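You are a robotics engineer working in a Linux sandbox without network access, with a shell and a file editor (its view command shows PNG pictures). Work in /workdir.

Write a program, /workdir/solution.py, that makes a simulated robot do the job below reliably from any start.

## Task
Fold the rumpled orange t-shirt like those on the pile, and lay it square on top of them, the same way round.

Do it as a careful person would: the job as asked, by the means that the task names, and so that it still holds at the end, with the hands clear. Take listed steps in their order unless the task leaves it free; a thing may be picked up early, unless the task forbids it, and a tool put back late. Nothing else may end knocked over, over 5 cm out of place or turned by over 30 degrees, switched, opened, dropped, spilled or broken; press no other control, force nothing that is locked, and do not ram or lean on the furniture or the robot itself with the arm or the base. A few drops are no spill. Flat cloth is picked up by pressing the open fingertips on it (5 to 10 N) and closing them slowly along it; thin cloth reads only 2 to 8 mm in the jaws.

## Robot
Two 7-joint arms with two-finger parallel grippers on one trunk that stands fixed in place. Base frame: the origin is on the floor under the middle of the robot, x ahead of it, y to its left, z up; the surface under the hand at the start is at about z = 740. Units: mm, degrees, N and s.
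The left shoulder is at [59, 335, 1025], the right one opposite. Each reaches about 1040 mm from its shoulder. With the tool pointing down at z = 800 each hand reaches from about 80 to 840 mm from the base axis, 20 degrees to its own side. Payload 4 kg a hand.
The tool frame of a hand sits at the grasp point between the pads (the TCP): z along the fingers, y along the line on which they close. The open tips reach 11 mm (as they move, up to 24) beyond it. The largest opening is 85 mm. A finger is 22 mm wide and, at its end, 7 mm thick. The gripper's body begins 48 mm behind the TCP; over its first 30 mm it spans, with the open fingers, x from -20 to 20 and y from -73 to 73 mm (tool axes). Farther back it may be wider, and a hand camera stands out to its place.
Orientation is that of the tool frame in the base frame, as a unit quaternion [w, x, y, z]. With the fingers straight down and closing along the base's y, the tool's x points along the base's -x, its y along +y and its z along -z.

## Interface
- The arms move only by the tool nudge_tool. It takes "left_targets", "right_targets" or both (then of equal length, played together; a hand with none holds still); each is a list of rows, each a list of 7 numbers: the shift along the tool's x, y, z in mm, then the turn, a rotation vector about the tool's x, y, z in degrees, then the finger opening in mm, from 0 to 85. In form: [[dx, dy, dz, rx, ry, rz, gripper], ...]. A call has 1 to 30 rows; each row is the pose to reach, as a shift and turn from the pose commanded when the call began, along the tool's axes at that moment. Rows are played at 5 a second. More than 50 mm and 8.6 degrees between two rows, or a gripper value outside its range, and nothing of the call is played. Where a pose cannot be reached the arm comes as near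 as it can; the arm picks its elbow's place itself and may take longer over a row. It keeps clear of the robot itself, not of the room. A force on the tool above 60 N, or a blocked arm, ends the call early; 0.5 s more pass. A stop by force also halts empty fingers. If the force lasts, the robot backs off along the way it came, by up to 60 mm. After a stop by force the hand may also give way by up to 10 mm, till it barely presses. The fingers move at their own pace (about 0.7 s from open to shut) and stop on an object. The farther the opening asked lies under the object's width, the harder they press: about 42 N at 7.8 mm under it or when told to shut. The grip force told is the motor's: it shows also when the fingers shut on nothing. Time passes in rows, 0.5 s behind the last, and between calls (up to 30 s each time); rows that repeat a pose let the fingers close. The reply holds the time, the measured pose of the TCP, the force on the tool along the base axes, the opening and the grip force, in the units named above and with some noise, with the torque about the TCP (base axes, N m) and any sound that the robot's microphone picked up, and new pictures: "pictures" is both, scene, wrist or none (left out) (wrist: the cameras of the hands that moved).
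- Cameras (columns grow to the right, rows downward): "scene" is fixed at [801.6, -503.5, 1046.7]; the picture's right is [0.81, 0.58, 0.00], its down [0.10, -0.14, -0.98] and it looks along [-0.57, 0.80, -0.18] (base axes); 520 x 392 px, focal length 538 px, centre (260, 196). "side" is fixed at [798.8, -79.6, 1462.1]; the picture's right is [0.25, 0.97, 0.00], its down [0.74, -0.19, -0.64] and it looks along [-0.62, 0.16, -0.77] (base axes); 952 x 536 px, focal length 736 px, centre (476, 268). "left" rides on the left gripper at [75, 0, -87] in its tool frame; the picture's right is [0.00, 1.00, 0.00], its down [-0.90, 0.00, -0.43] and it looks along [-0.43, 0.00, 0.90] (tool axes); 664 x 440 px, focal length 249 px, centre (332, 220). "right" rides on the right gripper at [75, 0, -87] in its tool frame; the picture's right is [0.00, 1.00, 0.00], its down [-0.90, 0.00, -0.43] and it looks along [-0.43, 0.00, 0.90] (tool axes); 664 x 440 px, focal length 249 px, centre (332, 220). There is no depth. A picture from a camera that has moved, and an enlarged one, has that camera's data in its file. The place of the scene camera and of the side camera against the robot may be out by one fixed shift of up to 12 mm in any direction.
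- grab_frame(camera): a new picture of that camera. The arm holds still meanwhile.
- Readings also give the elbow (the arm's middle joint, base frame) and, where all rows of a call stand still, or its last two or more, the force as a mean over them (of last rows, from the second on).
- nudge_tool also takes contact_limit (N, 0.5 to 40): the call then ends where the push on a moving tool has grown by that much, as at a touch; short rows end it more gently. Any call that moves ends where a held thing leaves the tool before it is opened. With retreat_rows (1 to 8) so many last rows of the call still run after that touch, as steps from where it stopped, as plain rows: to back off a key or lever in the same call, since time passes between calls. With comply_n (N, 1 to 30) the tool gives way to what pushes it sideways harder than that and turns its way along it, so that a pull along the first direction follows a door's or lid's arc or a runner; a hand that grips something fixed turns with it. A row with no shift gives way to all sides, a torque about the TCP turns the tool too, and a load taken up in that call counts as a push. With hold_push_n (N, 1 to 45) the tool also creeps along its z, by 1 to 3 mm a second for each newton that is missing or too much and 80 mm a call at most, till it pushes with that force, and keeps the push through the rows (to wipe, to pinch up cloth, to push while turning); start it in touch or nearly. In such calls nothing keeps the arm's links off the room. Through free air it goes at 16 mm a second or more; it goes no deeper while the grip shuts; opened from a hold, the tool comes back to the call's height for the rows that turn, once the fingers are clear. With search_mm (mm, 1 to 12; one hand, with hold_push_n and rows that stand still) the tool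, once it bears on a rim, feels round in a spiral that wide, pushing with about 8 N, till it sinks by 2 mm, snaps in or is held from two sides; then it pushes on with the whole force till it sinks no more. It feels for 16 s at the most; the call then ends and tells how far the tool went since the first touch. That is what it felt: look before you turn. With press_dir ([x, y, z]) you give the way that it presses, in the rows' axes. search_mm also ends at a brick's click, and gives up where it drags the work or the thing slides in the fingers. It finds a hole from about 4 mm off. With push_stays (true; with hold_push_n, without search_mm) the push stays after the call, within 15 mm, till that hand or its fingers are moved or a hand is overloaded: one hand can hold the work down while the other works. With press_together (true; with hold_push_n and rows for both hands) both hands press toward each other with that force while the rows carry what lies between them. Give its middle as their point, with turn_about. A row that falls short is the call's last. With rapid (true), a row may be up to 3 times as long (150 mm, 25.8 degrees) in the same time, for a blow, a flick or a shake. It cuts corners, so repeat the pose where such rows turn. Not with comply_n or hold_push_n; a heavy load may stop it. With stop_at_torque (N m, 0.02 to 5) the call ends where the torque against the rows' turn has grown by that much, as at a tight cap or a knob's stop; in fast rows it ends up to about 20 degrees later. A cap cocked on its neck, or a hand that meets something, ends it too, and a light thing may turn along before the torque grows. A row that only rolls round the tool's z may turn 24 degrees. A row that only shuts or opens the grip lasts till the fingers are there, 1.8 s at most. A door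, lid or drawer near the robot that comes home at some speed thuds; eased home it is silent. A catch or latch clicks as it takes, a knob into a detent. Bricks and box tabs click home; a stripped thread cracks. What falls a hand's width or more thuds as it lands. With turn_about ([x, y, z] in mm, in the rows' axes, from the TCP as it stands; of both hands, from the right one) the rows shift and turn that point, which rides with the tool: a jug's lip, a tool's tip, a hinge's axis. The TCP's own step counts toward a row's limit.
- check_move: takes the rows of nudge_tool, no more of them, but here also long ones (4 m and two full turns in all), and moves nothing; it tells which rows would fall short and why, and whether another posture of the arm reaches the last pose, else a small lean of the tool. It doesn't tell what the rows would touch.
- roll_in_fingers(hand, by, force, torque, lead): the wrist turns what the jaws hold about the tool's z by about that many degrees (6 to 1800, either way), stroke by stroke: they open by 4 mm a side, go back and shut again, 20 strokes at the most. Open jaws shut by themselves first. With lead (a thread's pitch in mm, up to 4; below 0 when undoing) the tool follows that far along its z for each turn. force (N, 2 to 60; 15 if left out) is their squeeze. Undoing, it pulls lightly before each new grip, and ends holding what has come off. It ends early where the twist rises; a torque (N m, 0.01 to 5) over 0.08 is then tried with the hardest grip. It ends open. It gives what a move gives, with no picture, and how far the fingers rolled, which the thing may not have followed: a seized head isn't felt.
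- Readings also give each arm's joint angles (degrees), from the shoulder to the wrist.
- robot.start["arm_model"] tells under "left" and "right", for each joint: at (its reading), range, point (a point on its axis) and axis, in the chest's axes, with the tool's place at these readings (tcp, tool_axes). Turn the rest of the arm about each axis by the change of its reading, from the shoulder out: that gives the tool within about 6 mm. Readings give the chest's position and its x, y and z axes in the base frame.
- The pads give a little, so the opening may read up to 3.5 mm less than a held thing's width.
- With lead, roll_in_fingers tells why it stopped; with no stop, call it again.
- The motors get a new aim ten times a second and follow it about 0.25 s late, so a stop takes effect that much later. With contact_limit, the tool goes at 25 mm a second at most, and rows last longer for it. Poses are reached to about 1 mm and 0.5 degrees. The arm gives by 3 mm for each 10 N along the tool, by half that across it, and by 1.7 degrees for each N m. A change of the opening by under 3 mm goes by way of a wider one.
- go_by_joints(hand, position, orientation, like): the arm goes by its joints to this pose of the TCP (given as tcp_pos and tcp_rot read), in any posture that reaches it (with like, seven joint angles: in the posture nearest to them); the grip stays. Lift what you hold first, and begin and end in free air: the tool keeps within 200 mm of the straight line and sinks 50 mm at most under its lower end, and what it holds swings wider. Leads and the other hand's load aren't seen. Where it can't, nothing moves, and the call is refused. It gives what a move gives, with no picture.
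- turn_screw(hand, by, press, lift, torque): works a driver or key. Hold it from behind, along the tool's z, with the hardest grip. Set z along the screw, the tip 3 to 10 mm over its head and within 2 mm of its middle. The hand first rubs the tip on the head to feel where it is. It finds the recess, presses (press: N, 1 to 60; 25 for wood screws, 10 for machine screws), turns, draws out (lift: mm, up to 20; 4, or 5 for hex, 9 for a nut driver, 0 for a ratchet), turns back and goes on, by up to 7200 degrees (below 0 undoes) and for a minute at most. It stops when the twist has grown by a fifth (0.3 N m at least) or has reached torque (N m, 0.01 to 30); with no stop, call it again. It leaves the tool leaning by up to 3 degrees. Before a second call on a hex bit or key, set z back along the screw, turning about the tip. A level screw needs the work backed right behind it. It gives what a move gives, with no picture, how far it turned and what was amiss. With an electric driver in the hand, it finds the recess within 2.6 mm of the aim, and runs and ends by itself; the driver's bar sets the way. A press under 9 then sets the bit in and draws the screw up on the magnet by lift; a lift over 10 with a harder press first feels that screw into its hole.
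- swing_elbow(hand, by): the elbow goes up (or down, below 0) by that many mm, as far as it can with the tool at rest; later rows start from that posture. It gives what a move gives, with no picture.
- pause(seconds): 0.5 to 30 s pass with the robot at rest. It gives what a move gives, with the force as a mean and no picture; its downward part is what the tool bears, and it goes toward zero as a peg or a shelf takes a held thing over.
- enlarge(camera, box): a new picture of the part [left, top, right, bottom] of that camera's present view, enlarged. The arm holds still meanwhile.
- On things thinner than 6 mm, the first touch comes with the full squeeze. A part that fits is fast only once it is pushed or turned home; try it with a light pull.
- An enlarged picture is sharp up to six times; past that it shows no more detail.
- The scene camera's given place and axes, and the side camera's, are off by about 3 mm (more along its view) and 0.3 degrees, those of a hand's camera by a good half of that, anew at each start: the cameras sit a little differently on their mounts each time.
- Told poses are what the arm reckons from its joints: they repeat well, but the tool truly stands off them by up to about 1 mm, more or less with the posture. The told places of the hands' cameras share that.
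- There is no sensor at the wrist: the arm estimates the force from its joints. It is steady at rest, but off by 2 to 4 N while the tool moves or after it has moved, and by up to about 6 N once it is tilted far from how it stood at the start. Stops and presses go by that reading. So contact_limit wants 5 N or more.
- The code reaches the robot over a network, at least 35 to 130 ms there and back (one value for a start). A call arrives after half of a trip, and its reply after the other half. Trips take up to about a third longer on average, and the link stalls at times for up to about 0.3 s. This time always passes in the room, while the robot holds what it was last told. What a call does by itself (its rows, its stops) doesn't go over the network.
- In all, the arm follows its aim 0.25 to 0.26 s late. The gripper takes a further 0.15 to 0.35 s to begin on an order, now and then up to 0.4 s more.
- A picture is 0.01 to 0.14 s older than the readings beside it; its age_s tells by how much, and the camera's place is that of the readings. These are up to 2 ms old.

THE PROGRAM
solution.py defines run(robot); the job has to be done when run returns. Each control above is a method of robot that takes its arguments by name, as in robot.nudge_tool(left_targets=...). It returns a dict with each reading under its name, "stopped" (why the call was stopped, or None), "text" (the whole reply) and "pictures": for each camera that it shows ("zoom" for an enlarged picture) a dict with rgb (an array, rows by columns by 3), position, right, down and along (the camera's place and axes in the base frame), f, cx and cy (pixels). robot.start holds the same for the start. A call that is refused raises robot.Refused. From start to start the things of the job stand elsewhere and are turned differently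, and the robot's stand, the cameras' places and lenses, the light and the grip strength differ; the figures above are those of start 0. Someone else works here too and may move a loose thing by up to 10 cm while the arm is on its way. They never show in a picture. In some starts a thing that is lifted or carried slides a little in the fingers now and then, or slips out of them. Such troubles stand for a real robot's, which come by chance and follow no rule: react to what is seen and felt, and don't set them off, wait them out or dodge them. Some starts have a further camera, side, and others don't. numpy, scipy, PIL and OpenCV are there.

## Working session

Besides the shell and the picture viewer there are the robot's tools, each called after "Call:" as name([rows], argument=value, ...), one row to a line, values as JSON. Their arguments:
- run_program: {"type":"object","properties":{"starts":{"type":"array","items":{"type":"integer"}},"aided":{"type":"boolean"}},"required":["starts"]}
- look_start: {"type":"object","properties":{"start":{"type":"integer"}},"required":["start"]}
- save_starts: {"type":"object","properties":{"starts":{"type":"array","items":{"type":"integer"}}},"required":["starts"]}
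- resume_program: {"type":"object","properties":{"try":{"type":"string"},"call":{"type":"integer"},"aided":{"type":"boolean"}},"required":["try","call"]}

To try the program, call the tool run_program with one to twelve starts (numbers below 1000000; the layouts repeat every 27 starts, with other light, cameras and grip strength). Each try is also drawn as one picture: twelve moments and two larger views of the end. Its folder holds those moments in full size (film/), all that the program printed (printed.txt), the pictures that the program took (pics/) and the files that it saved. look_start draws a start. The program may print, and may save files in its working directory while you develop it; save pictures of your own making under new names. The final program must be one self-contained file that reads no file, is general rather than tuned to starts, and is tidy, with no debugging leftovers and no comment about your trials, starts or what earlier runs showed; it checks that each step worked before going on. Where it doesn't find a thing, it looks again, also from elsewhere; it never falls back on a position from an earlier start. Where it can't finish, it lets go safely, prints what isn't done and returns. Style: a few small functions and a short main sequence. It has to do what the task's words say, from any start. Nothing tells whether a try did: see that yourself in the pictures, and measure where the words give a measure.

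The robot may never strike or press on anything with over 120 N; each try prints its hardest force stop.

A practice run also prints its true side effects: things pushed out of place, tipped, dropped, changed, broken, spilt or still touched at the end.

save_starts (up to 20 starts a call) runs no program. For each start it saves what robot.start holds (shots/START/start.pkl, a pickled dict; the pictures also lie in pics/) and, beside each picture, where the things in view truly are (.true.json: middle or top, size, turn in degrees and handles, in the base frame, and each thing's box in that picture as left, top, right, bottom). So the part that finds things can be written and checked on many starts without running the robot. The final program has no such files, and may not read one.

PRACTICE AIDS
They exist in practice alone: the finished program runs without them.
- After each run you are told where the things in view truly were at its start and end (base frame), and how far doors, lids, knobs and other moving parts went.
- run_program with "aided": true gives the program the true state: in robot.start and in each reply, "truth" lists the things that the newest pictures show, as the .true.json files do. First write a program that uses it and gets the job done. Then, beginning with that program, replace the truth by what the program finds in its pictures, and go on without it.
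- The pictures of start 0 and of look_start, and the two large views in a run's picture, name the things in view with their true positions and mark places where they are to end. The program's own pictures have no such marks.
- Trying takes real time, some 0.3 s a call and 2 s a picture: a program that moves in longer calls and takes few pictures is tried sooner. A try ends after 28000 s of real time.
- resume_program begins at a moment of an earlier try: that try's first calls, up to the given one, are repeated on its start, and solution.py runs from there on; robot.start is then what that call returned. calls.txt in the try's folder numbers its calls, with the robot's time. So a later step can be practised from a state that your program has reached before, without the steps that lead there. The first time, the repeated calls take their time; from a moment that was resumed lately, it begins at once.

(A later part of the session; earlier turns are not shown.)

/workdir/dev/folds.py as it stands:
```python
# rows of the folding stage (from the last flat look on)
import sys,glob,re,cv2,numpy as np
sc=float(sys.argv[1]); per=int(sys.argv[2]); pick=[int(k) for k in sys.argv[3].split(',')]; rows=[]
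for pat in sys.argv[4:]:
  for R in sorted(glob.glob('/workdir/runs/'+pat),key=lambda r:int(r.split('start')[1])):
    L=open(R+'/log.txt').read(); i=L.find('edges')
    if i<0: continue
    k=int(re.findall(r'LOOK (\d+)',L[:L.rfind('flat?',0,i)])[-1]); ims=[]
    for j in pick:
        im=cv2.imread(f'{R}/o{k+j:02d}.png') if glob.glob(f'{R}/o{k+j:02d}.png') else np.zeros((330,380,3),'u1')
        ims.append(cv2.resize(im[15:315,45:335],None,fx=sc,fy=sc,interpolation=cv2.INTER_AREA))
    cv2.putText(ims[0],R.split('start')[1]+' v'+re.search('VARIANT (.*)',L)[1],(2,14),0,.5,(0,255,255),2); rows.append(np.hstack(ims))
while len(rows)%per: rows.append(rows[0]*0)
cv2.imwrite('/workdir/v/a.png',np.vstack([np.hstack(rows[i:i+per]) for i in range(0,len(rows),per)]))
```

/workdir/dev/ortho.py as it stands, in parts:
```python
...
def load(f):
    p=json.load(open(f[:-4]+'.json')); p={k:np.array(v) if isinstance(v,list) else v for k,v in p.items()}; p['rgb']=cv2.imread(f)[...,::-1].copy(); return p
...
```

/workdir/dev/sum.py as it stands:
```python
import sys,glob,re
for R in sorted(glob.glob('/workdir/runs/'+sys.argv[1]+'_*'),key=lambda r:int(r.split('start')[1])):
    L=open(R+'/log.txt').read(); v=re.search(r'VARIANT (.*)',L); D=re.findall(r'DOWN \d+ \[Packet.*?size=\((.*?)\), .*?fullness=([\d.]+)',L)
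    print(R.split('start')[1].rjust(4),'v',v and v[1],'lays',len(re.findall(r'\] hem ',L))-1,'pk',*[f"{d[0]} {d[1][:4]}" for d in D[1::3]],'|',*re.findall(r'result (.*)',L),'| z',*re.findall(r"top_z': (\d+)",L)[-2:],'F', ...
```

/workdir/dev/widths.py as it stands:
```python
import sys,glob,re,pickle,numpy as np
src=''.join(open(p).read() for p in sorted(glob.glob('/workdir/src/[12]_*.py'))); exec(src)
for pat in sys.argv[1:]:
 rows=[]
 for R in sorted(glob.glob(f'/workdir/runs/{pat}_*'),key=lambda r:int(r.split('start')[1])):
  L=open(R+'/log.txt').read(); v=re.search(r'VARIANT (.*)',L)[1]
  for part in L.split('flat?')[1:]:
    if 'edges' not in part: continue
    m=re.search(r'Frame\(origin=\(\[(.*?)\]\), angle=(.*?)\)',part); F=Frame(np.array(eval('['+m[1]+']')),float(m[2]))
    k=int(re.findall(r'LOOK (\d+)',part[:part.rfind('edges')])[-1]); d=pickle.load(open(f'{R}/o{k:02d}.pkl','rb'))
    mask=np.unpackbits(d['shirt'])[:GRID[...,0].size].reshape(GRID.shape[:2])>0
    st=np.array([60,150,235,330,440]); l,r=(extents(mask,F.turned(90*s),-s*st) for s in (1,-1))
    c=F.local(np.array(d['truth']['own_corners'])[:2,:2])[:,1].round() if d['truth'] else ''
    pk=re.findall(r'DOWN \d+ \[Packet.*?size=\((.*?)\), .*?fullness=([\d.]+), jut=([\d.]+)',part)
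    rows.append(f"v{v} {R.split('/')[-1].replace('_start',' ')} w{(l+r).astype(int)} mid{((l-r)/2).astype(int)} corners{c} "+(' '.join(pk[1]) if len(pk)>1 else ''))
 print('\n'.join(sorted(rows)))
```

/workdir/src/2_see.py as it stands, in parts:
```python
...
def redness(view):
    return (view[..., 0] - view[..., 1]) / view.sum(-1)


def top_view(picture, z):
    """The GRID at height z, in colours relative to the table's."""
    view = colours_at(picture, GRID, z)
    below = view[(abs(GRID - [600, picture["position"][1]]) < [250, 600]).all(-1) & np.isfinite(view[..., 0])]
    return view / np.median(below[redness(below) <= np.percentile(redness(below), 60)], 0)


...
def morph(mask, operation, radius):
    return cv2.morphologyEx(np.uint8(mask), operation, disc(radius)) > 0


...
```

Call:
run_program(starts=[27,28,30,37,39,42,46,48,49,50,52,53], aided=true)

```text
start 27: the program ran to its end; ended at 283 s after 117 calls; force stops 0; side effects: none; picture: runs/048_start27/film.png
truly, at the start (base frame, mm): orange t-shirt middle [485.0, -40.0, 764.0], its own corners (two of the hem, then the upper outer ends) [[416.0, -38.0, 741.0], [442.0, -39.0, 742.0], [509.0, -91.0, 741.0], [432.0, 81.0, 741.0]], the middle of its top edge [540.0, 0.0, 742.0], 21% lying open; folded orange t-shirt middle [468.0, 375.0, 771.0], turned -104.0 degrees; folded orange t-shirt middle [478.0, 373.0, 750.0], turned -106.0 degrees; green plug middle [521.0, -441.0, 746.0], turned -90.0 degrees
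truly, at the end (base frame, mm): orange t-shirt middle [460.0, 378.0, 793.0], its own corners (two of the hem, then the upper outer ends) [[553.0, 366.0, 796.0], [558.0, 305.0, 791.0], [444.0, 384.0, 794.0], [430.0, 406.0, 787.0]], the middle of its top edge [570.0, 345.0, 789.0], 27% lying open; folded orange t-shirt middle [468.0, 375.0, 771.0], turned -104.0 degrees; folded orange t-shirt middle [478.0, 373.0, 750.0], turned -106.0 degrees
truly, parts that move: brown mailer right inner wall turns from 90 (shut) to 0 (open) degrees: 0 at the start, 0 to 0 on the way, 0 at the end; brown mailer right wall top turns from 90 (shut) to 0 (open) degrees: 0 at the start, 0 to 0 on the way, 0 at the end; brown mailer right outer wall turns from 90 (shut) to 0 (open) degrees: -0 at the start, -0 to -0 on the way, -0 at the end; brown mailer right front ear turns from 90 (shut) to 0 (open) degrees: -0 at the start, -0 to -0 on the way, -0 at the end; brown mailer right back ear turns from 90 (shut) to 0 (open) degrees: 0 at the start, 0 to 0 on the way, 0 at the end; brown mailer right lid wing turns from 90 (shut) to 0 (open) degrees: 0 at the start, 0 to 0 on the way, 0 at the end; brown mailer front wall turns from 90 (shut) to 0 (open) degrees: 0 at the start, 0 to 0 on the way, 0 at the end; brown mailer lid turns from 90 (shut) to 0 (open) degrees: -0 at the start, -0 to -0 on the way, -0 at the end

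start 28: the program ran to its end; ended at 184 s after 84 calls; force stops 0; side effects: none; picture: runs/048_start28/film.png
truly, at the start (base frame, mm): orange t-shirt middle [441.0, 24.0, 764.0], its own corners (two of the hem, then the upper outer ends) [[372.0, 33.0, 741.0], [398.0, 28.0, 742.0], [460.0, -30.0, 741.0], [400.0, 150.0, 741.0]], the middle of its top edge [499.0, 58.0, 742.0], 21% lying open; folded orange t-shirt middle [424.0, 302.0, 771.0], turned -105.0 degrees; folded orange t-shirt middle [434.0, 301.0, 750.0], turned -108.0 degrees; green plug middle [471.0, -441.0, 746.0], turned -90.0 degrees
truly, at the end (base frame, mm): orange t-shirt middle [519.0, -138.0, 750.0], its own corners (two of the hem, then the upper outer ends) [[763.0, -117.0, 758.0], [734.0, -141.0, 755.0], [421.0, -145.0, 760.0], [439.0, -158.0, 771.0]], the middle of its top edge [301.0, -130.0, 742.0], 43% lying open
Setback: the sides are not folded straight
Not done: the shirt does not lie neatly folded on the pile.

start 30: the program ran to its end; ended at 327 s after 129 calls; force stops 0; side effects: none; picture: runs/048_start30/film.png
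truly, at the start (base frame, mm): orange t-shirt middle [444.0, 299.0, 764.0], its own corners (two of the hem, then the upper outer ends) [[379.0, 273.0, 741.0], [404.0, 282.0, 742.0], [486.0, 261.0, 741.0], [346.0, 388.0, 741.0]], the middle of its top edge [478.0, 357.0, 742.0], 20% lying open; folded orange t-shirt middle [541.0, 629.0, 771.0], turned -103.0 degrees; green plug middle [521.0, -141.0, 746.0], turned -90.0 degrees; folded orange t-shirt middle [551.0, 626.0, 750.0], turned -106.0 degrees
truly, at the end (base frame, mm): orange t-shirt middle [541.0, 625.0, 794.0], its own corners (two of the hem, then the upper outer ends) [[662.0, 617.0, 790.0], [635.0, 531.0, 791.0], [512.0, 621.0, 793.0], [528.0, 695.0, 796.0]], the middle of its top edge [651.0, 600.0, 790.0], 26% lying open; folded orange t-shirt middle [541.0, 629.0, 771.0], turned -103.0 degrees; folded orange t-shirt middle [551.0, 626.0, 750.0], turned -106.0 degrees
truly, parts that move: brown mailer right inner wall turns from 90 (shut) to 0 (open) degrees: 0 at the start, 0 to 0 on the way, 0 at the end; brown mailer right wall top turns from 90 (shut) to 0 (open) degrees: 0 at the start, 0 to 0 on the way, 0 at the end; brown mailer right outer wall turns from 90 (shut) to 0 (open) degrees: -0 at the start, -0 to -0 on the way, -0 at the end; brown mailer right back ear turns from 90 (shut) to 0 (open) degrees: 0 at the start, 0 to 0 on the way, 0 at the end; brown mailer right front ear turns from 90 (shut) to 0 (open) degrees: -0 at the start, -0 to -0 on the way, -0 at the end; brown mailer right lid wing turns from 90 (shut) to 0 (open) degrees: 0 at the start, 0 to 0 on the way, 0 at the end; brown mailer lid turns from 90 (shut) to 0 (open) degrees: -0 at the start, -0 to -0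 on the way, -0 at the end; brown mailer back wall turns from 90 (shut) to 0 (open) degrees: -0 at the start, -0 to -0 on the way, -0 at the end

start 37: the program ran to its end; ended at 276 s after 117 calls; force stops 0; side effects: none; picture: runs/048_start37/film.png
truly, at the start (base frame, mm): orange t-shirt middle [537.0, 46.0, 764.0], its own corners (two of the hem, then the upper outer ends) [[468.0, 37.0, 741.0], [494.0, 39.0, 742.0], [568.0, -1.0, 741.0], [466.0, 157.0, 741.0]], the middle of its top edge [585.0, 93.0, 742.0], 21% lying open; green plug middle [621.0, -441.0, 746.0], turned -90.0 degrees; folded orange t-shirt middle [569.0, 448.0, 771.0], turned -91.0 degrees; folded orange t-shirt middle [578.0, 450.0, 750.0], turned -93.0 degrees
truly, at the end (base frame, mm): orange t-shirt middle [564.0, 448.0, 793.0], its own corners (two of the hem, then the upper outer ends) [[691.0, 450.0, 800.0], [680.0, 410.0, 791.0], [547.0, 468.0, 800.0], [534.0, 471.0, 787.0]], the middle of its top edge [673.0, 451.0, 801.0], 27% lying open; folded orange t-shirt middle [569.0, 448.0, 771.0], turned -91.0 degrees; folded orange t-shirt middle [578.0, 450.0, 750.0], turned -93.0 degrees
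truly, parts that move: brown mailer right inner wall turns from 90 (shut) to 0 (open) degrees: 0 at the start, 0 to 0 on the way, 0 at the end; brown mailer right wall top turns from 90 (shut) to 0 (open) degrees: 0 at the start, 0 to 0 on the way, 0 at the end; brown mailer right outer wall turns from 90 (shut) to 0 (open) degrees: -0 at the start, -0 to -0 on the way, -0 at the end; brown mailer right front ear turns from 90 (shut) to 0 (open) degrees: -0 at the start, -0 to -0 on the way, -0 at the end; brown mailer right back ear turns from 90 (shut) to 0 (open) degrees: 0 at the start, 0 to 0 on the way, 0 at the end; brown mailer right lid wing turns from 90 (shut) to 0 (open) degrees: 0 at the start, 0 to 0 on the way, 0 at the end; brown mailer front wall turns from 90 (shut) to 0 (open) degrees: 0 at the start, 0 to 0 on the way, 0 at the end; brown mailer back wall turns from 90 (shut) to 0 (open) degrees: -0 at the start, -0 to -0 on the way, -0 at the end

start 39: the program ran to its end; ended at 279 s after 117 calls; force stops 0; side effects: none; picture: runs/048_start39/film.png
truly, at the start (base frame, mm): orange t-shirt middle [581.0, -13.0, 764.0], its own corners (two of the hem, then the upper outer ends) [[513.0, -25.0, 741.0], [539.0, -22.0, 742.0], [615.0, -58.0, 741.0], [504.0, 94.0, 741.0]], the middle of its top edge [626.0, 37.0, 742.0], 21% lying open; folded orange t-shirt middle [567.0, 310.0, 771.0], turned -117.0 degrees; folded orange t-shirt middle [577.0, 314.0, 750.0], turned -119.0 degrees
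truly, at the end (base frame, mm): orange t-shirt middle [575.0, 314.0, 794.0], its own corners (two of the hem, then the upper outer ends) [[683.0, 279.0, 795.0], [651.0, 240.0, 791.0], [556.0, 315.0, 794.0], [549.0, 358.0, 787.0]], the middle of its top edge [682.0, 263.0, 799.0], 26% lying open; folded orange t-shirt middle [567.0, 310.0, 771.0], turned -117.0 degrees; folded orange t-shirt middle [577.0, 314.0, 750.0], turned -119.0 degrees
truly, parts that move: brown mailer right inner wall turns from 90 (shut) to 0 (open) degrees: 0 at the start, 0 to 0 on the way, 0 at the end; brown mailer right wall top turns from 90 (shut) to 0 (open) degrees: 0 at the start, 0 to 0 on the way, 0 at the end; brown mailer right outer wall turns from 90 (shut) to 0 (open) degrees: -0 at the start, -0 to -0 on the way, -0 at the end; brown mailer right front ear turns from 90 (shut) to 0 (open) degrees: -0 at the start, -0 to -0 on the way, -0 at the end; brown mailer right back ear turns from 90 (shut) to 0 (open) degrees: 0 at the start, 0 to 0 on the way, 0 at the end; brown mailer right lid wing turns from 90 (shut) to 0 (open) degrees: 0 at the start, 0 to 0 on the way, 0 at the end

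start 42: the program ran to its end; ended at 273 s after 113 calls; force stops 0; side effects: none; picture: runs/048_start42/film.png
truly, at the start (base frame, mm): orange t-shirt middle [607.0, -165.0, 764.0], its own corners (two of the hem, then the upper outer ends) [[548.0, -201.0, 741.0], [570.0, -189.0, 742.0], [655.0, -196.0, 741.0], [497.0, -92.0, 741.0]], the middle of its top edge [631.0, -102.0, 742.0], 20% lying open; folded orange t-shirt middle [559.0, 105.0, 771.0], turned -63.0 degrees; folded orange t-shirt middle [566.0, 113.0, 750.0], turned -66.0 degrees; green plug middle [621.0, -641.0, 746.0], turned -90.0 degrees
truly, at the end (base frame, mm): orange t-shirt middle [728.0, -357.0, 752.0], its own corners (two of the hem, then the upper outer ends) [[851.0, -354.0, 766.0], [851.0, -408.0, 762.0], [700.0, -342.0, 763.0], [685.0, -324.0, 746.0]], the middle of its top edge [828.0, -359.0, 758.0], 26% lying open
Setback: the folded shirt is not like those on the pile
Not done: the shirt does not lie neatly folded on the pile.

start 46: the program ran to its end; ended at 305 s after 128 calls; force stops 0; side effects: none; picture: runs/048_start46/film.png
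truly, at the start (base frame, mm): orange t-shirt middle [594.0, -81.0, 764.0], its own corners (two of the hem, then the upper outer ends) [[526.0, -68.0, 741.0], [551.0, -74.0, 742.0], [609.0, -136.0, 741.0], [561.0, 47.0, 741.0]], the middle of its top edge [654.0, -51.0, 742.0], 21% lying open; folded orange t-shirt middle [531.0, 227.0, 771.0], turned -79.0 degrees; folded orange t-shirt middle [542.0, 239.0, 750.0], turned -82.0 degrees; green plug middle [621.0, -541.0, 746.0], turned -90.0 degrees
truly, at the end (base frame, mm): orange t-shirt middle [530.0, 227.0, 794.0], its own corners (two of the hem, then the upper outer ends) [[652.0, 257.0, 789.0], [643.0, 215.0, 790.0], [500.0, 254.0, 805.0], [498.0, 248.0, 793.0]], the middle of its top edge [636.0, 250.0, 795.0], 26% lying open; folded orange t-shirt middle [531.0, 227.0, 771.0], turned -79.0 degrees; folded orange t-shirt middle [542.0, 239.0, 750.0], turned -82.0 degrees
truly, parts that move: brown mailer right inner wall turns from 90 (shut) to 0 (open) degrees: 0 at the start, 0 to 0 on the way, 0 at the end; brown mailer right wall top turns from 90 (shut) to 0 (open) degrees: 0 at the start, 0 to 0 on the way, 0 at the end; brown mailer right front ear turns from 90 (shut) to 0 (open) degrees: -0 at the start, -0 to -0 on the way, -0 at the end; brown mailer right outer wall turns from 90 (shut) to 0 (open) degrees: -0 at the start, -0 to -0 on the way, -0 at the end; brown mailer right back ear turns from 90 (shut) to 0 (open) degrees: 0 at the start, 0 to 0 on the way, 0 at the end; brown mailer right lid wing turns from 90 (shut) to 0 (open) degrees: 0 at the start, 0 to 0 on the way, 0 at the end; brown mailer back wall turns from 90 (shut) to 0 (open) degrees: -0 at the start, -0 to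 -0 on the way, -0 at the end; brown mailer lid turns from 90 (shut) to 0 (open) degrees: -0 at the start, -0 to -0 on the way, -0 at the end

start 48: the program ran to its end; ended at 265 s after 116 calls; force stops 0; side effects: none; picture: runs/048_start48/film.png
truly, at the start (base frame, mm): orange t-shirt middle [514.0, 12.0, 764.0], its own corners (two of the hem, then the upper outer ends) [[446.0, 0.0, 741.0], [472.0, 3.0, 742.0], [548.0, -34.0, 741.0], [437.0, 120.0, 741.0]], the middle of its top edge [560.0, 62.0, 742.0], 21% lying open; folded orange t-shirt middle [537.0, 391.0, 771.0], turned -104.0 degrees; folded orange t-shirt middle [547.0, 389.0, 750.0], turned -107.0 degrees
truly, at the end (base frame, mm): orange t-shirt middle [531.0, 400.0, 793.0], its own corners (two of the hem, then the upper outer ends) [[652.0, 403.0, 794.0], [646.0, 336.0, 798.0], [498.0, 362.0, 789.0], [513.0, 426.0, 788.0]], the middle of its top edge [635.0, 379.0, 787.0], 26% lying open; folded orange t-shirt middle [541.0, 393.0, 771.0], turned -102.0 degrees; folded orange t-shirt middle [551.0, 390.0, 750.0], turned -105.0 degrees
truly, parts that move: brown mailer right inner wall turns from 90 (shut) to 0 (open) degrees: 0 at the start, 0 to 0 on the way, 0 at the end; brown mailer right wall top turns from 90 (shut) to 0 (open) degrees: 0 at the start, 0 to 0 on the way, 0 at the end; brown mailer right outer wall turns from 90 (shut) to 0 (open) degrees: -0 at the start, -0 to -0 on the way, -0 at the end; brown mailer right back ear turns from 90 (shut) to 0 (open) degrees: 0 at the start, 0 to 0 on the way, 0 at the end; brown mailer right front ear turns from 90 (shut) to 0 (open) degrees: -0 at the start, -0 to -0 on the way, -0 at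 the end; brown mailer right lid wing turns from 90 (shut) to 0 (open) degrees: 0 at the start, 0 to 0 on the way, 0 at the end; brown mailer tuck flap turns from 90 (shut) to 0 (open) degrees: -0 at the start, -0 to -0 on the way, -0 at the end; brown mailer lid turns from 90 (shut) to 0 (open) degrees: -0 at the start, -0 to -0 on the way, -0 at the end

start 49: the program ran to its end; ended at 224 s after 102 calls; force stops 0; side effects: none; picture: runs/048_start49/film.png
truly, at the start (base frame, mm): orange t-shirt middle [454.0, -1.0, 764.0], its own corners (two of the hem, then the upper outer ends) [[388.0, -21.0, 741.0], [413.0, -14.0, 742.0], [493.0, -42.0, 741.0], [365.0, 97.0, 741.0]], the middle of its top edge [494.0, 54.0, 742.0], 21% lying open; folded orange t-shirt middle [440.0, 384.0, 771.0], turned -102.0 degrees; folded orange t-shirt middle [450.0, 381.0, 750.0], turned -105.0 degrees; green plug middle [471.0, -391.0, 746.0], turned -90.0 degrees
truly, at the end (base frame, mm): orange t-shirt middle [646.0, -51.0, 753.0], its own corners (two of the hem, then the upper outer ends) [[770.0, -46.0, 764.0], [775.0, -87.0, 756.0], [646.0, -78.0, 750.0], [594.0, -10.0, 746.0]], the middle of its top edge [751.0, -51.0, 763.0], 27% lying open; folded orange t-shirt middle [440.0, 384.0, 771.0], turned -102.0 degrees
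Setback: the folded shirt is not like those on the pile
Not done: the shirt does not lie neatly folded on the pile.

start 50: the program ran to its end; ended at 278 s after 113 calls; force stops 0; side effects: none; picture: runs/048_start50/film.png
truly, at the start (base frame, mm): orange t-shirt middle [568.0, 95.0, 764.0], its own corners (two of the hem, then the upper outer ends) [[503.0, 70.0, 741.0], [527.0, 78.0, 742.0], [609.0, 57.0, 741.0], [472.0, 186.0, 741.0]], the middle of its top edge [603.0, 152.0, 742.0], 21% lying open; folded orange t-shirt middle [582.0, 455.0, 771.0], turned -74.0 degrees; green plug middle [571.0, -391.0, 746.0], turned -90.0 degrees; folded orange t-shirt middle [592.0, 468.0, 750.0], turned -77.0 degrees
truly, at the end (base frame, mm): orange t-shirt middle [674.0, -13.0, 752.0], its own corners (two of the hem, then the upper outer ends) [[786.0, 0.0, 755.0], [796.0, -30.0, 755.0], [652.0, 12.0, 754.0], [652.0, -13.0, 750.0]], the middle of its top edge [770.0, -7.0, 750.0], 27% lying open
Setback: the folded shirt is not like those on the pile
Not done: the shirt does not lie neatly folded on the pile.

start 52: the program ran to its end; ended at 336 s after 135 calls; force stops 0; side effects: none; picture: runs/048_start52/film.png
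truly, at the start (base frame, mm): orange t-shirt middle [611.0, -21.0, 764.0], its own corners (two of the hem, then the upper outer ends) [[542.0, -20.0, 741.0], [568.0, -21.0, 742.0], [636.0, -72.0, 741.0], [556.0, 99.0, 741.0]], the middle of its top edge [665.0, 20.0, 742.0], 21% lying open; folded orange t-shirt middle [570.0, 443.0, 771.0], turned -90.0 degrees; folded orange t-shirt middle [579.0, 447.0, 750.0], turned -92.0 degrees
truly, at the end (base frame, mm): orange t-shirt middle [567.0, 453.0, 793.0], its own corners (two of the hem, then the upper outer ends) [[682.0, 464.0, 797.0], [675.0, 399.0, 793.0], [580.0, 429.0, 786.0], [519.0, 498.0, 788.0]], the middle of its top edge [676.0, 454.0, 793.0], 27% lying open; folded orange t-shirt middle [570.0, 443.0, 771.0], turned -90.0 degrees; folded orange t-shirt middle [579.0, 447.0, 750.0], turned -92.0 degrees
truly, parts that move: brown mailer right inner wall turns from 90 (shut) to 0 (open) degrees: 0 at the start, 0 to 0 on the way, 0 at the end; brown mailer right wall top turns from 90 (shut) to 0 (open) degrees: 0 at the start, 0 to 0 on the way, 0 at the end; brown mailer right front ear turns from 90 (shut) to 0 (open) degrees: -0 at the start, -0 to -0 on the way, -0 at the end; brown mailer right outer wall turns from 90 (shut) to 0 (open) degrees: -0 at the start, -0 to -0 on the way, -0 at the end; brown mailer right back ear turns from 90 (shut) to 0 (open) degrees: 0 at the start, 0 to 0 on the way, 0 at the end; brown mailer right lid wing turns from 90 (shut) to 0 (open) degrees: 0 at the start, 0 to 0 on the way, 0 at the end; brown mailer front wall turns from 90 (shut) to 0 (open) degrees: 0 at the start, 0 to 0 on the way, 0 at the end; brown mailer lid turns from 90 (shut) to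 0 (open) degrees: -0 at the start, -0 to -0 on the way, -0 at the end
Trying again: the fingers shut on nothing

start 53: the program ran to its end; ended at 327 s after 127 calls; force stops 0; side effects: none; picture: runs/048_start53/film.png
truly, at the start (base frame, mm): orange t-shirt middle [567.0, 103.0, 764.0], its own corners (two of the hem, then the upper outer ends) [[498.0, 95.0, 741.0], [524.0, 97.0, 742.0], [598.0, 55.0, 741.0], [497.0, 215.0, 741.0]], the middle of its top edge [615.0, 150.0, 742.0], 21% lying open; folded orange t-shirt middle [597.0, 487.0, 771.0], turned -82.0 degrees; folded orange t-shirt middle [608.0, 499.0, 750.0], turned -84.0 degrees; green plug middle [571.0, -291.0, 746.0], turned -90.0 degrees
truly, at the end (base frame, mm): orange t-shirt middle [591.0, 493.0, 794.0], its own corners (two of the hem, then the upper outer ends) [[713.0, 516.0, 791.0], [718.0, 475.0, 794.0], [568.0, 527.0, 805.0], [600.0, 474.0, 786.0]], the middle of its top edge [695.0, 501.0, 794.0], 28% lying open; folded orange t-shirt middle [597.0, 487.0, 771.0], turned -82.0 degrees; folded orange t-shirt middle [608.0, 499.0, 750.0], turned -84.0 degrees
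truly, parts that move: brown mailer right inner wall turns from 90 (shut) to 0 (open) degrees: 0 at the start, 0 to 0 on the way, 0 at the end; brown mailer right wall top turns from 90 (shut) to 0 (open) degrees: 0 at the start, 0 to 0 on the way, 0 at the end; brown mailer right outer wall turns from 90 (shut) to 0 (open) degrees: -0 at the start, -0 to -0 on the way, -0 at the end; brown mailer right back ear turns from 90 (shut) to 0 (open) degrees: 0 at the start, 0 to 0 on the way, 0 at the end; brown mailer right front ear turns from 90 (shut) to 0 (open) degrees: -0 at the start, -0 to -0 on the way, -0 at the end; brown mailer back wall turns from 90 (shut) to 0 (open) degrees: -0 at the start, -0 to -0 on the way, -0 at the end
```

```bash
cd /workdir; python3 dev/widths.py 048; python3 dev/sum.py 048 | cut -d'|' -f2-; python3 dev/folds.py 0.62 2 1,2,4,7,8 '048_*'
```

```text
v0 0 048 42 w[176 182 174 178 172] mid[ -2  -4 -10  -7  -1] corners[ 17. -35.] [239.7, 193.8] 0.881 11.4
v0 1 048 37 w[190 190 182 168 178] mid[ -8  -8 -12 -13   1] corners[ 14. -29.] [237.7, 206.1] 0.896 5.906
v0 1 048 39 w[173 185 190 192 186] mid[ 4 -3 -6 -5  1] corners[ 39. -28.] [225.7, 200.2] 0.929 2.512
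v0 1 048 52 w[174 188 192 186 186] mid[  0   0  -4 -10   3] corners[ 26. -35.] [226.8, 204.6] 0.902 8.241
v0 1 048 53 w[198 194 180 172 176] mid[ 1  0 -5 -4  1] corners[ 16. -19.] [237.2, 208.7] 0.914 3.776
v1 0 048 27 w[182 188 192 200 186] mid[-6 -8 -9 -5 -2] corners[ 27. -32.] [230.5, 206.6] 0.898 6.397
v1 0 048 30 w[176 186 192 190 192] mid[-6 -8 -9 -9 -3] corners[ 25. -50.] [230.4, 212.3] 0.939 4.071
v1 0 048 46 w[184 188 178 176 178] mid[  3  -4 -16 -16  -1] corners[ 16. -22.] [233.1, 204. ] 0.902 6.561
v1 0 048 48 w[182 182 190 190 190] mid[-9 -8 -9 -6 -3] corners[ 39. -36.] [238.5, 204. ] 0.936 4.555
v1 1 048 28 w[164 170 162 142 156] mid[ 8  1 -4 -6 13] corners[15. -8.] 
v1 1 048 49 w[166 170 168 156 168] mid[-7 -5 -2  1  8] corners[ 22. -11.] [246.5, 189.6] 0.928 6.014
v1 1 048 50 w[188 194 190 178 183] mid[  0  -3  -9 -10   0] corners[ 10. -18.] [211.5, 201.8] 0.851 22.6
 [3.1 1.9] [3.8 3.4] 0.890 0.156 | z 775 816 F 7.4
 | z 779 782 F 8.4
 [8.1 9.5] [2.9 6.4] 0.899 -0.485 | z 774 817 F 8.0
 [4.9 4.5] [6.  2.2] 0.898 0.518 | z 772 812 F 8.1
 [17.9  4.9] [13.1  1.9] 0.883 -2.128 | z 779 817 F 8.3
 | z 780 780 F 8.6
 [6.9 1.6] [2.6 1. ] 0.890 -0.205 | z 776 815 F 8.6
 [5.6 5.8] [ 7.4 -1.1] 0.901 2.078 | z 773 813 F 9.7
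 | z 775 775 F 6.9
 | z 775 775 F 8.4
 [ 3.4 10.7] [1.4 7.2] 0.906 -0.252 | z 785 812 F 8.4
 [ 8.7 14.2] [8.  9.9] 0.894 0.833 | z 773 815 F 7.6
```

View /workdir/v/a.png

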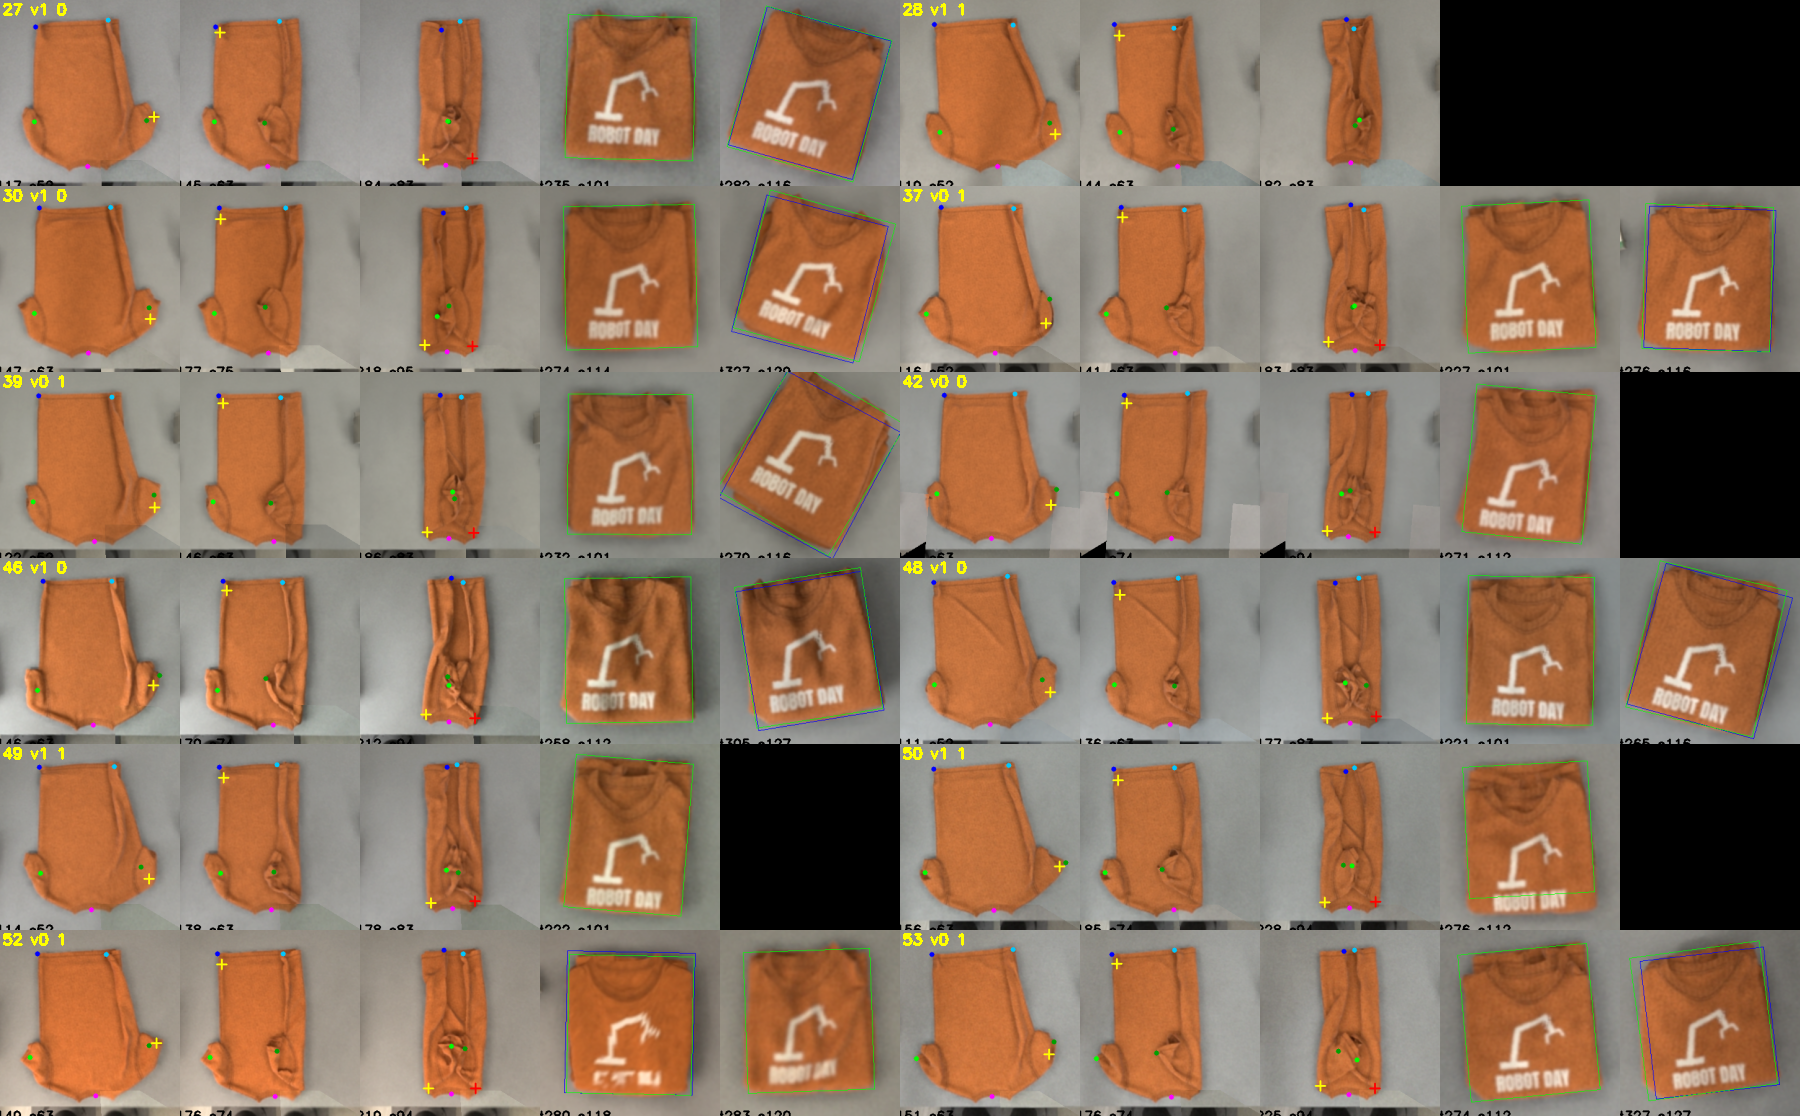

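```bash
cd /workdir && for R in runs/048_* runs/046_*; do echo -n "${R#runs/} "; grep -h "\] bench" $R/log.txt | sed 's/.*size=(\([^)]*\)).*jut=[^)]*)/\1/' | tr '\n' ' '; grep -h DOWN $R/log.txt | head -1 | sed 's/.*size=(\([^)]*\)).*/\1/' | tr '\n' ' '; echo; done; ls runs/048_start50/pics | tail -4; cat dev/mock.py | head -30
```

```text
048_start27 [229.6, 207. ] 770.0 [232.1, 207.5] 
048_start28 [231. , 205.5] 778.0 
048_start30 [234.1, 212.7] 782.0 [226.8, 203.1] 
048_start37 [230.4, 206.4] 780.0 [227.6, 204.2] 
048_start39 [232. , 207.7] 772.0 [232.2, 207.4] 
048_start42 [231.2, 207.8] 778.0 [229.4, 205.6] 
048_start46 [231.7, 205.8] 782.0 [227.4, 204.6] 
048_start48 [233.2, 206.6] 764.0 [235.8, 211.5] 
048_start49 [235.1, 203.8] 788.0 [223.4, 200. ] 
048_start50 [230.7, 207.1] 776.0 [228.5, 205.3] 
048_start52 [229.5, 206.6] 786.0 [222.8, 200.4] 
048_start53 [229.1, 207.4] 786.0 [223.9, 200.6] 
046_start29 [232.8, 208.1] 772.0 [231.2, 207.7] 
046_start31 [228.4, 207.5] 782.0 [225.8, 202.8] 
046_start32 [235. , 206.1] 776.0 [230.2, 205.6] 
046_start34 [234.8, 208.5] 784.0 [225.3, 200.9] 
046_start35 [229.4, 208.5] 768.0 [234.4, 209.8] 
046_start36 [229.1, 206.8] 780.0 [228.2, 203.9] 
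046_start38 [227.1, 211.2] 786.0 [223.8, 200.2] 
046_start40 [235.3, 210.7] 772.0 [234., 209.] 
046_start41 [231.6, 208.5] 770.0 [231.7, 207.2] 
046_start43 [235.6, 208.2] 774.0 [231.4, 207.6] 
046_start44 [229.9, 204. ] 778.0 [226.2, 202.5] 
046_start45 [233.3, 206.2] 784.0 [225. , 199.8] 
138_left.json
138_left.png
140_right.json
140_right.png
import sys,glob,os,numpy as np; os.makedirs('/tmp/mock',exist_ok=True); os.chdir('/tmp/mock'); sys.path[:0]=['/workdir','/workdir/dev']
import solution; solution.dev_final=lambda b:0; from ortho import load
from scipy.spatial.transform import Rotation as R
class Done(BaseException): pass
class Robot:
    class Refused(Exception): pass
    def __init__(s,run,slip,seed):
        s.pics={h:[f for f in sorted(glob.glob(f'/workdir/runs/{run}/pics/*_{h}.png')) if '/000_' not in f] for h in ('left','right')}
        n=len(s.pics['right']); rest=s.pics['left'][n:]
        if run<'018' and len(rest)==3: s.pics['left'][n:]=[rest[1],rest[0],rest[2]]
        s.p={'left':np.array([500,200,1050.]),'right':np.array([500,-200,1050.])}; s.R={h:R.from_quat([0,1,0,0]) for h in s.p}; s.w={h:85. for h in s.p}; s.t=0; s.slip=slip; s.rng=np.random.default_rng(seed); s.start=s.rep()
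    def rep(s,stopped=None):
        d=dict(time=s.t,stopped=stopped,text='')
        for h in s.p: d.update({h+'_tcp_pos':list(s.p[h]),h+'_tcp_rot':list(np.roll(s.R[h].as_quat(),1)),h+'_gripper_width':s.w[h],h+'_gripper_force':10*(s.w[h]<10),h+'_wrist_force':[0,0,0],h+'_joint angles':solution.EASY_POSTURE})
        return d
    def nudge_tool(s,**k):
        f=3 if k.get('rapid') else 1; stopped=None
        assert len({len(k[h+'_targets']) for h in s.p if h+'_targets' in k})==1
        for h in s.p:
            if h+'_targets' not in k: continue
            rows=np.array([[0]*7]+k[h+'_targets']); assert 2<=len(rows)<=31 and np.isfinite(rows).all() and (rows[:,6]>=0).all() and (rows[:,6]<=85).all()
            Q=R.from_rotvec(rows[:,3:6],degrees=True)
            assert np.linalg.norm(np.diff(rows[:,:3],axis=0),axis=1).max()<=50*f and np.degrees((Q[:-1].inv()*Q[1:]).magnitude()).max()<=8.6*f,'step'
            assert (s.p[h]+s.R[h].apply(rows[:,:3]+Q.apply([0,0,24])))[:,2].min()>738,'table'
            s.p[h]=s.p[h]+s.R[h].apply(rows[-1,:3]); s.R[h]=s.R[h]*Q[-1]; s.w[h]=rows[-1,6] or (s.w[h] if s.w[h]<8 else 7.)
            if s.w[h]==7 and s.rng.random()<s.slip: s.w[h]=0; stopped='the held thing left the tool'
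        s.t+=len(rows)/5; return s.rep(stopped)
    def go_by_joints(s,hand,position,orientation,like): s.p[hand]=np.array(position); s.R[hand]=R.from_quat(np.roll(orientation,-1)); return s.rep()
    def pause(s,seconds): return s.rep()
    def grab_frame(s,camera):
```

```bash
cd /workdir && cat > /tmp/m.py <<'EOF'
import sys,glob; sys.path.insert(0,'/workdir/dev')
exec(''.join(open(p).read() for p in sorted(glob.glob('/workdir/src/[12]_*.py'))))
from ortho import load
p=load('/workdir/runs/048_start50/pics/140_right.png'); v=top_view(p,752); r=redness(v)
s=(slice(210,370),slice(365,525))
ims=[np.nan_to_num(v[s][...,::-1]*130).clip(0,255).astype('u1'),cv2.applyColorMap(np.uint8(np.nan_to_num(r[s]/0.35).clip(0,1)*255),cv2.COLORMAP_JET)]
for m in (r>0.14, morph(ndimage.binary_fill_holes(morph(r>0.14,cv2.MORPH_CLOSE,8)),cv2.MORPH_OPEN,6), morph(ndimage.binary_fill_holes(morph(r>0.14,cv2.MORPH_CLOSE,16)),cv2.MORPH_OPEN,6)):
    ims.append(np.dstack([np.uint8(m[s])*255]*3))
cv2.imwrite('/workdir/v/a.png',cv2.resize(np.hstack([i[::-1,::-1] for i in ims]),None,fx=1.8,fy=1.8,interpolation=cv2.INTER_NEAREST))
EOF
python3 /tmp/m.py
```

```text
(no output)
```

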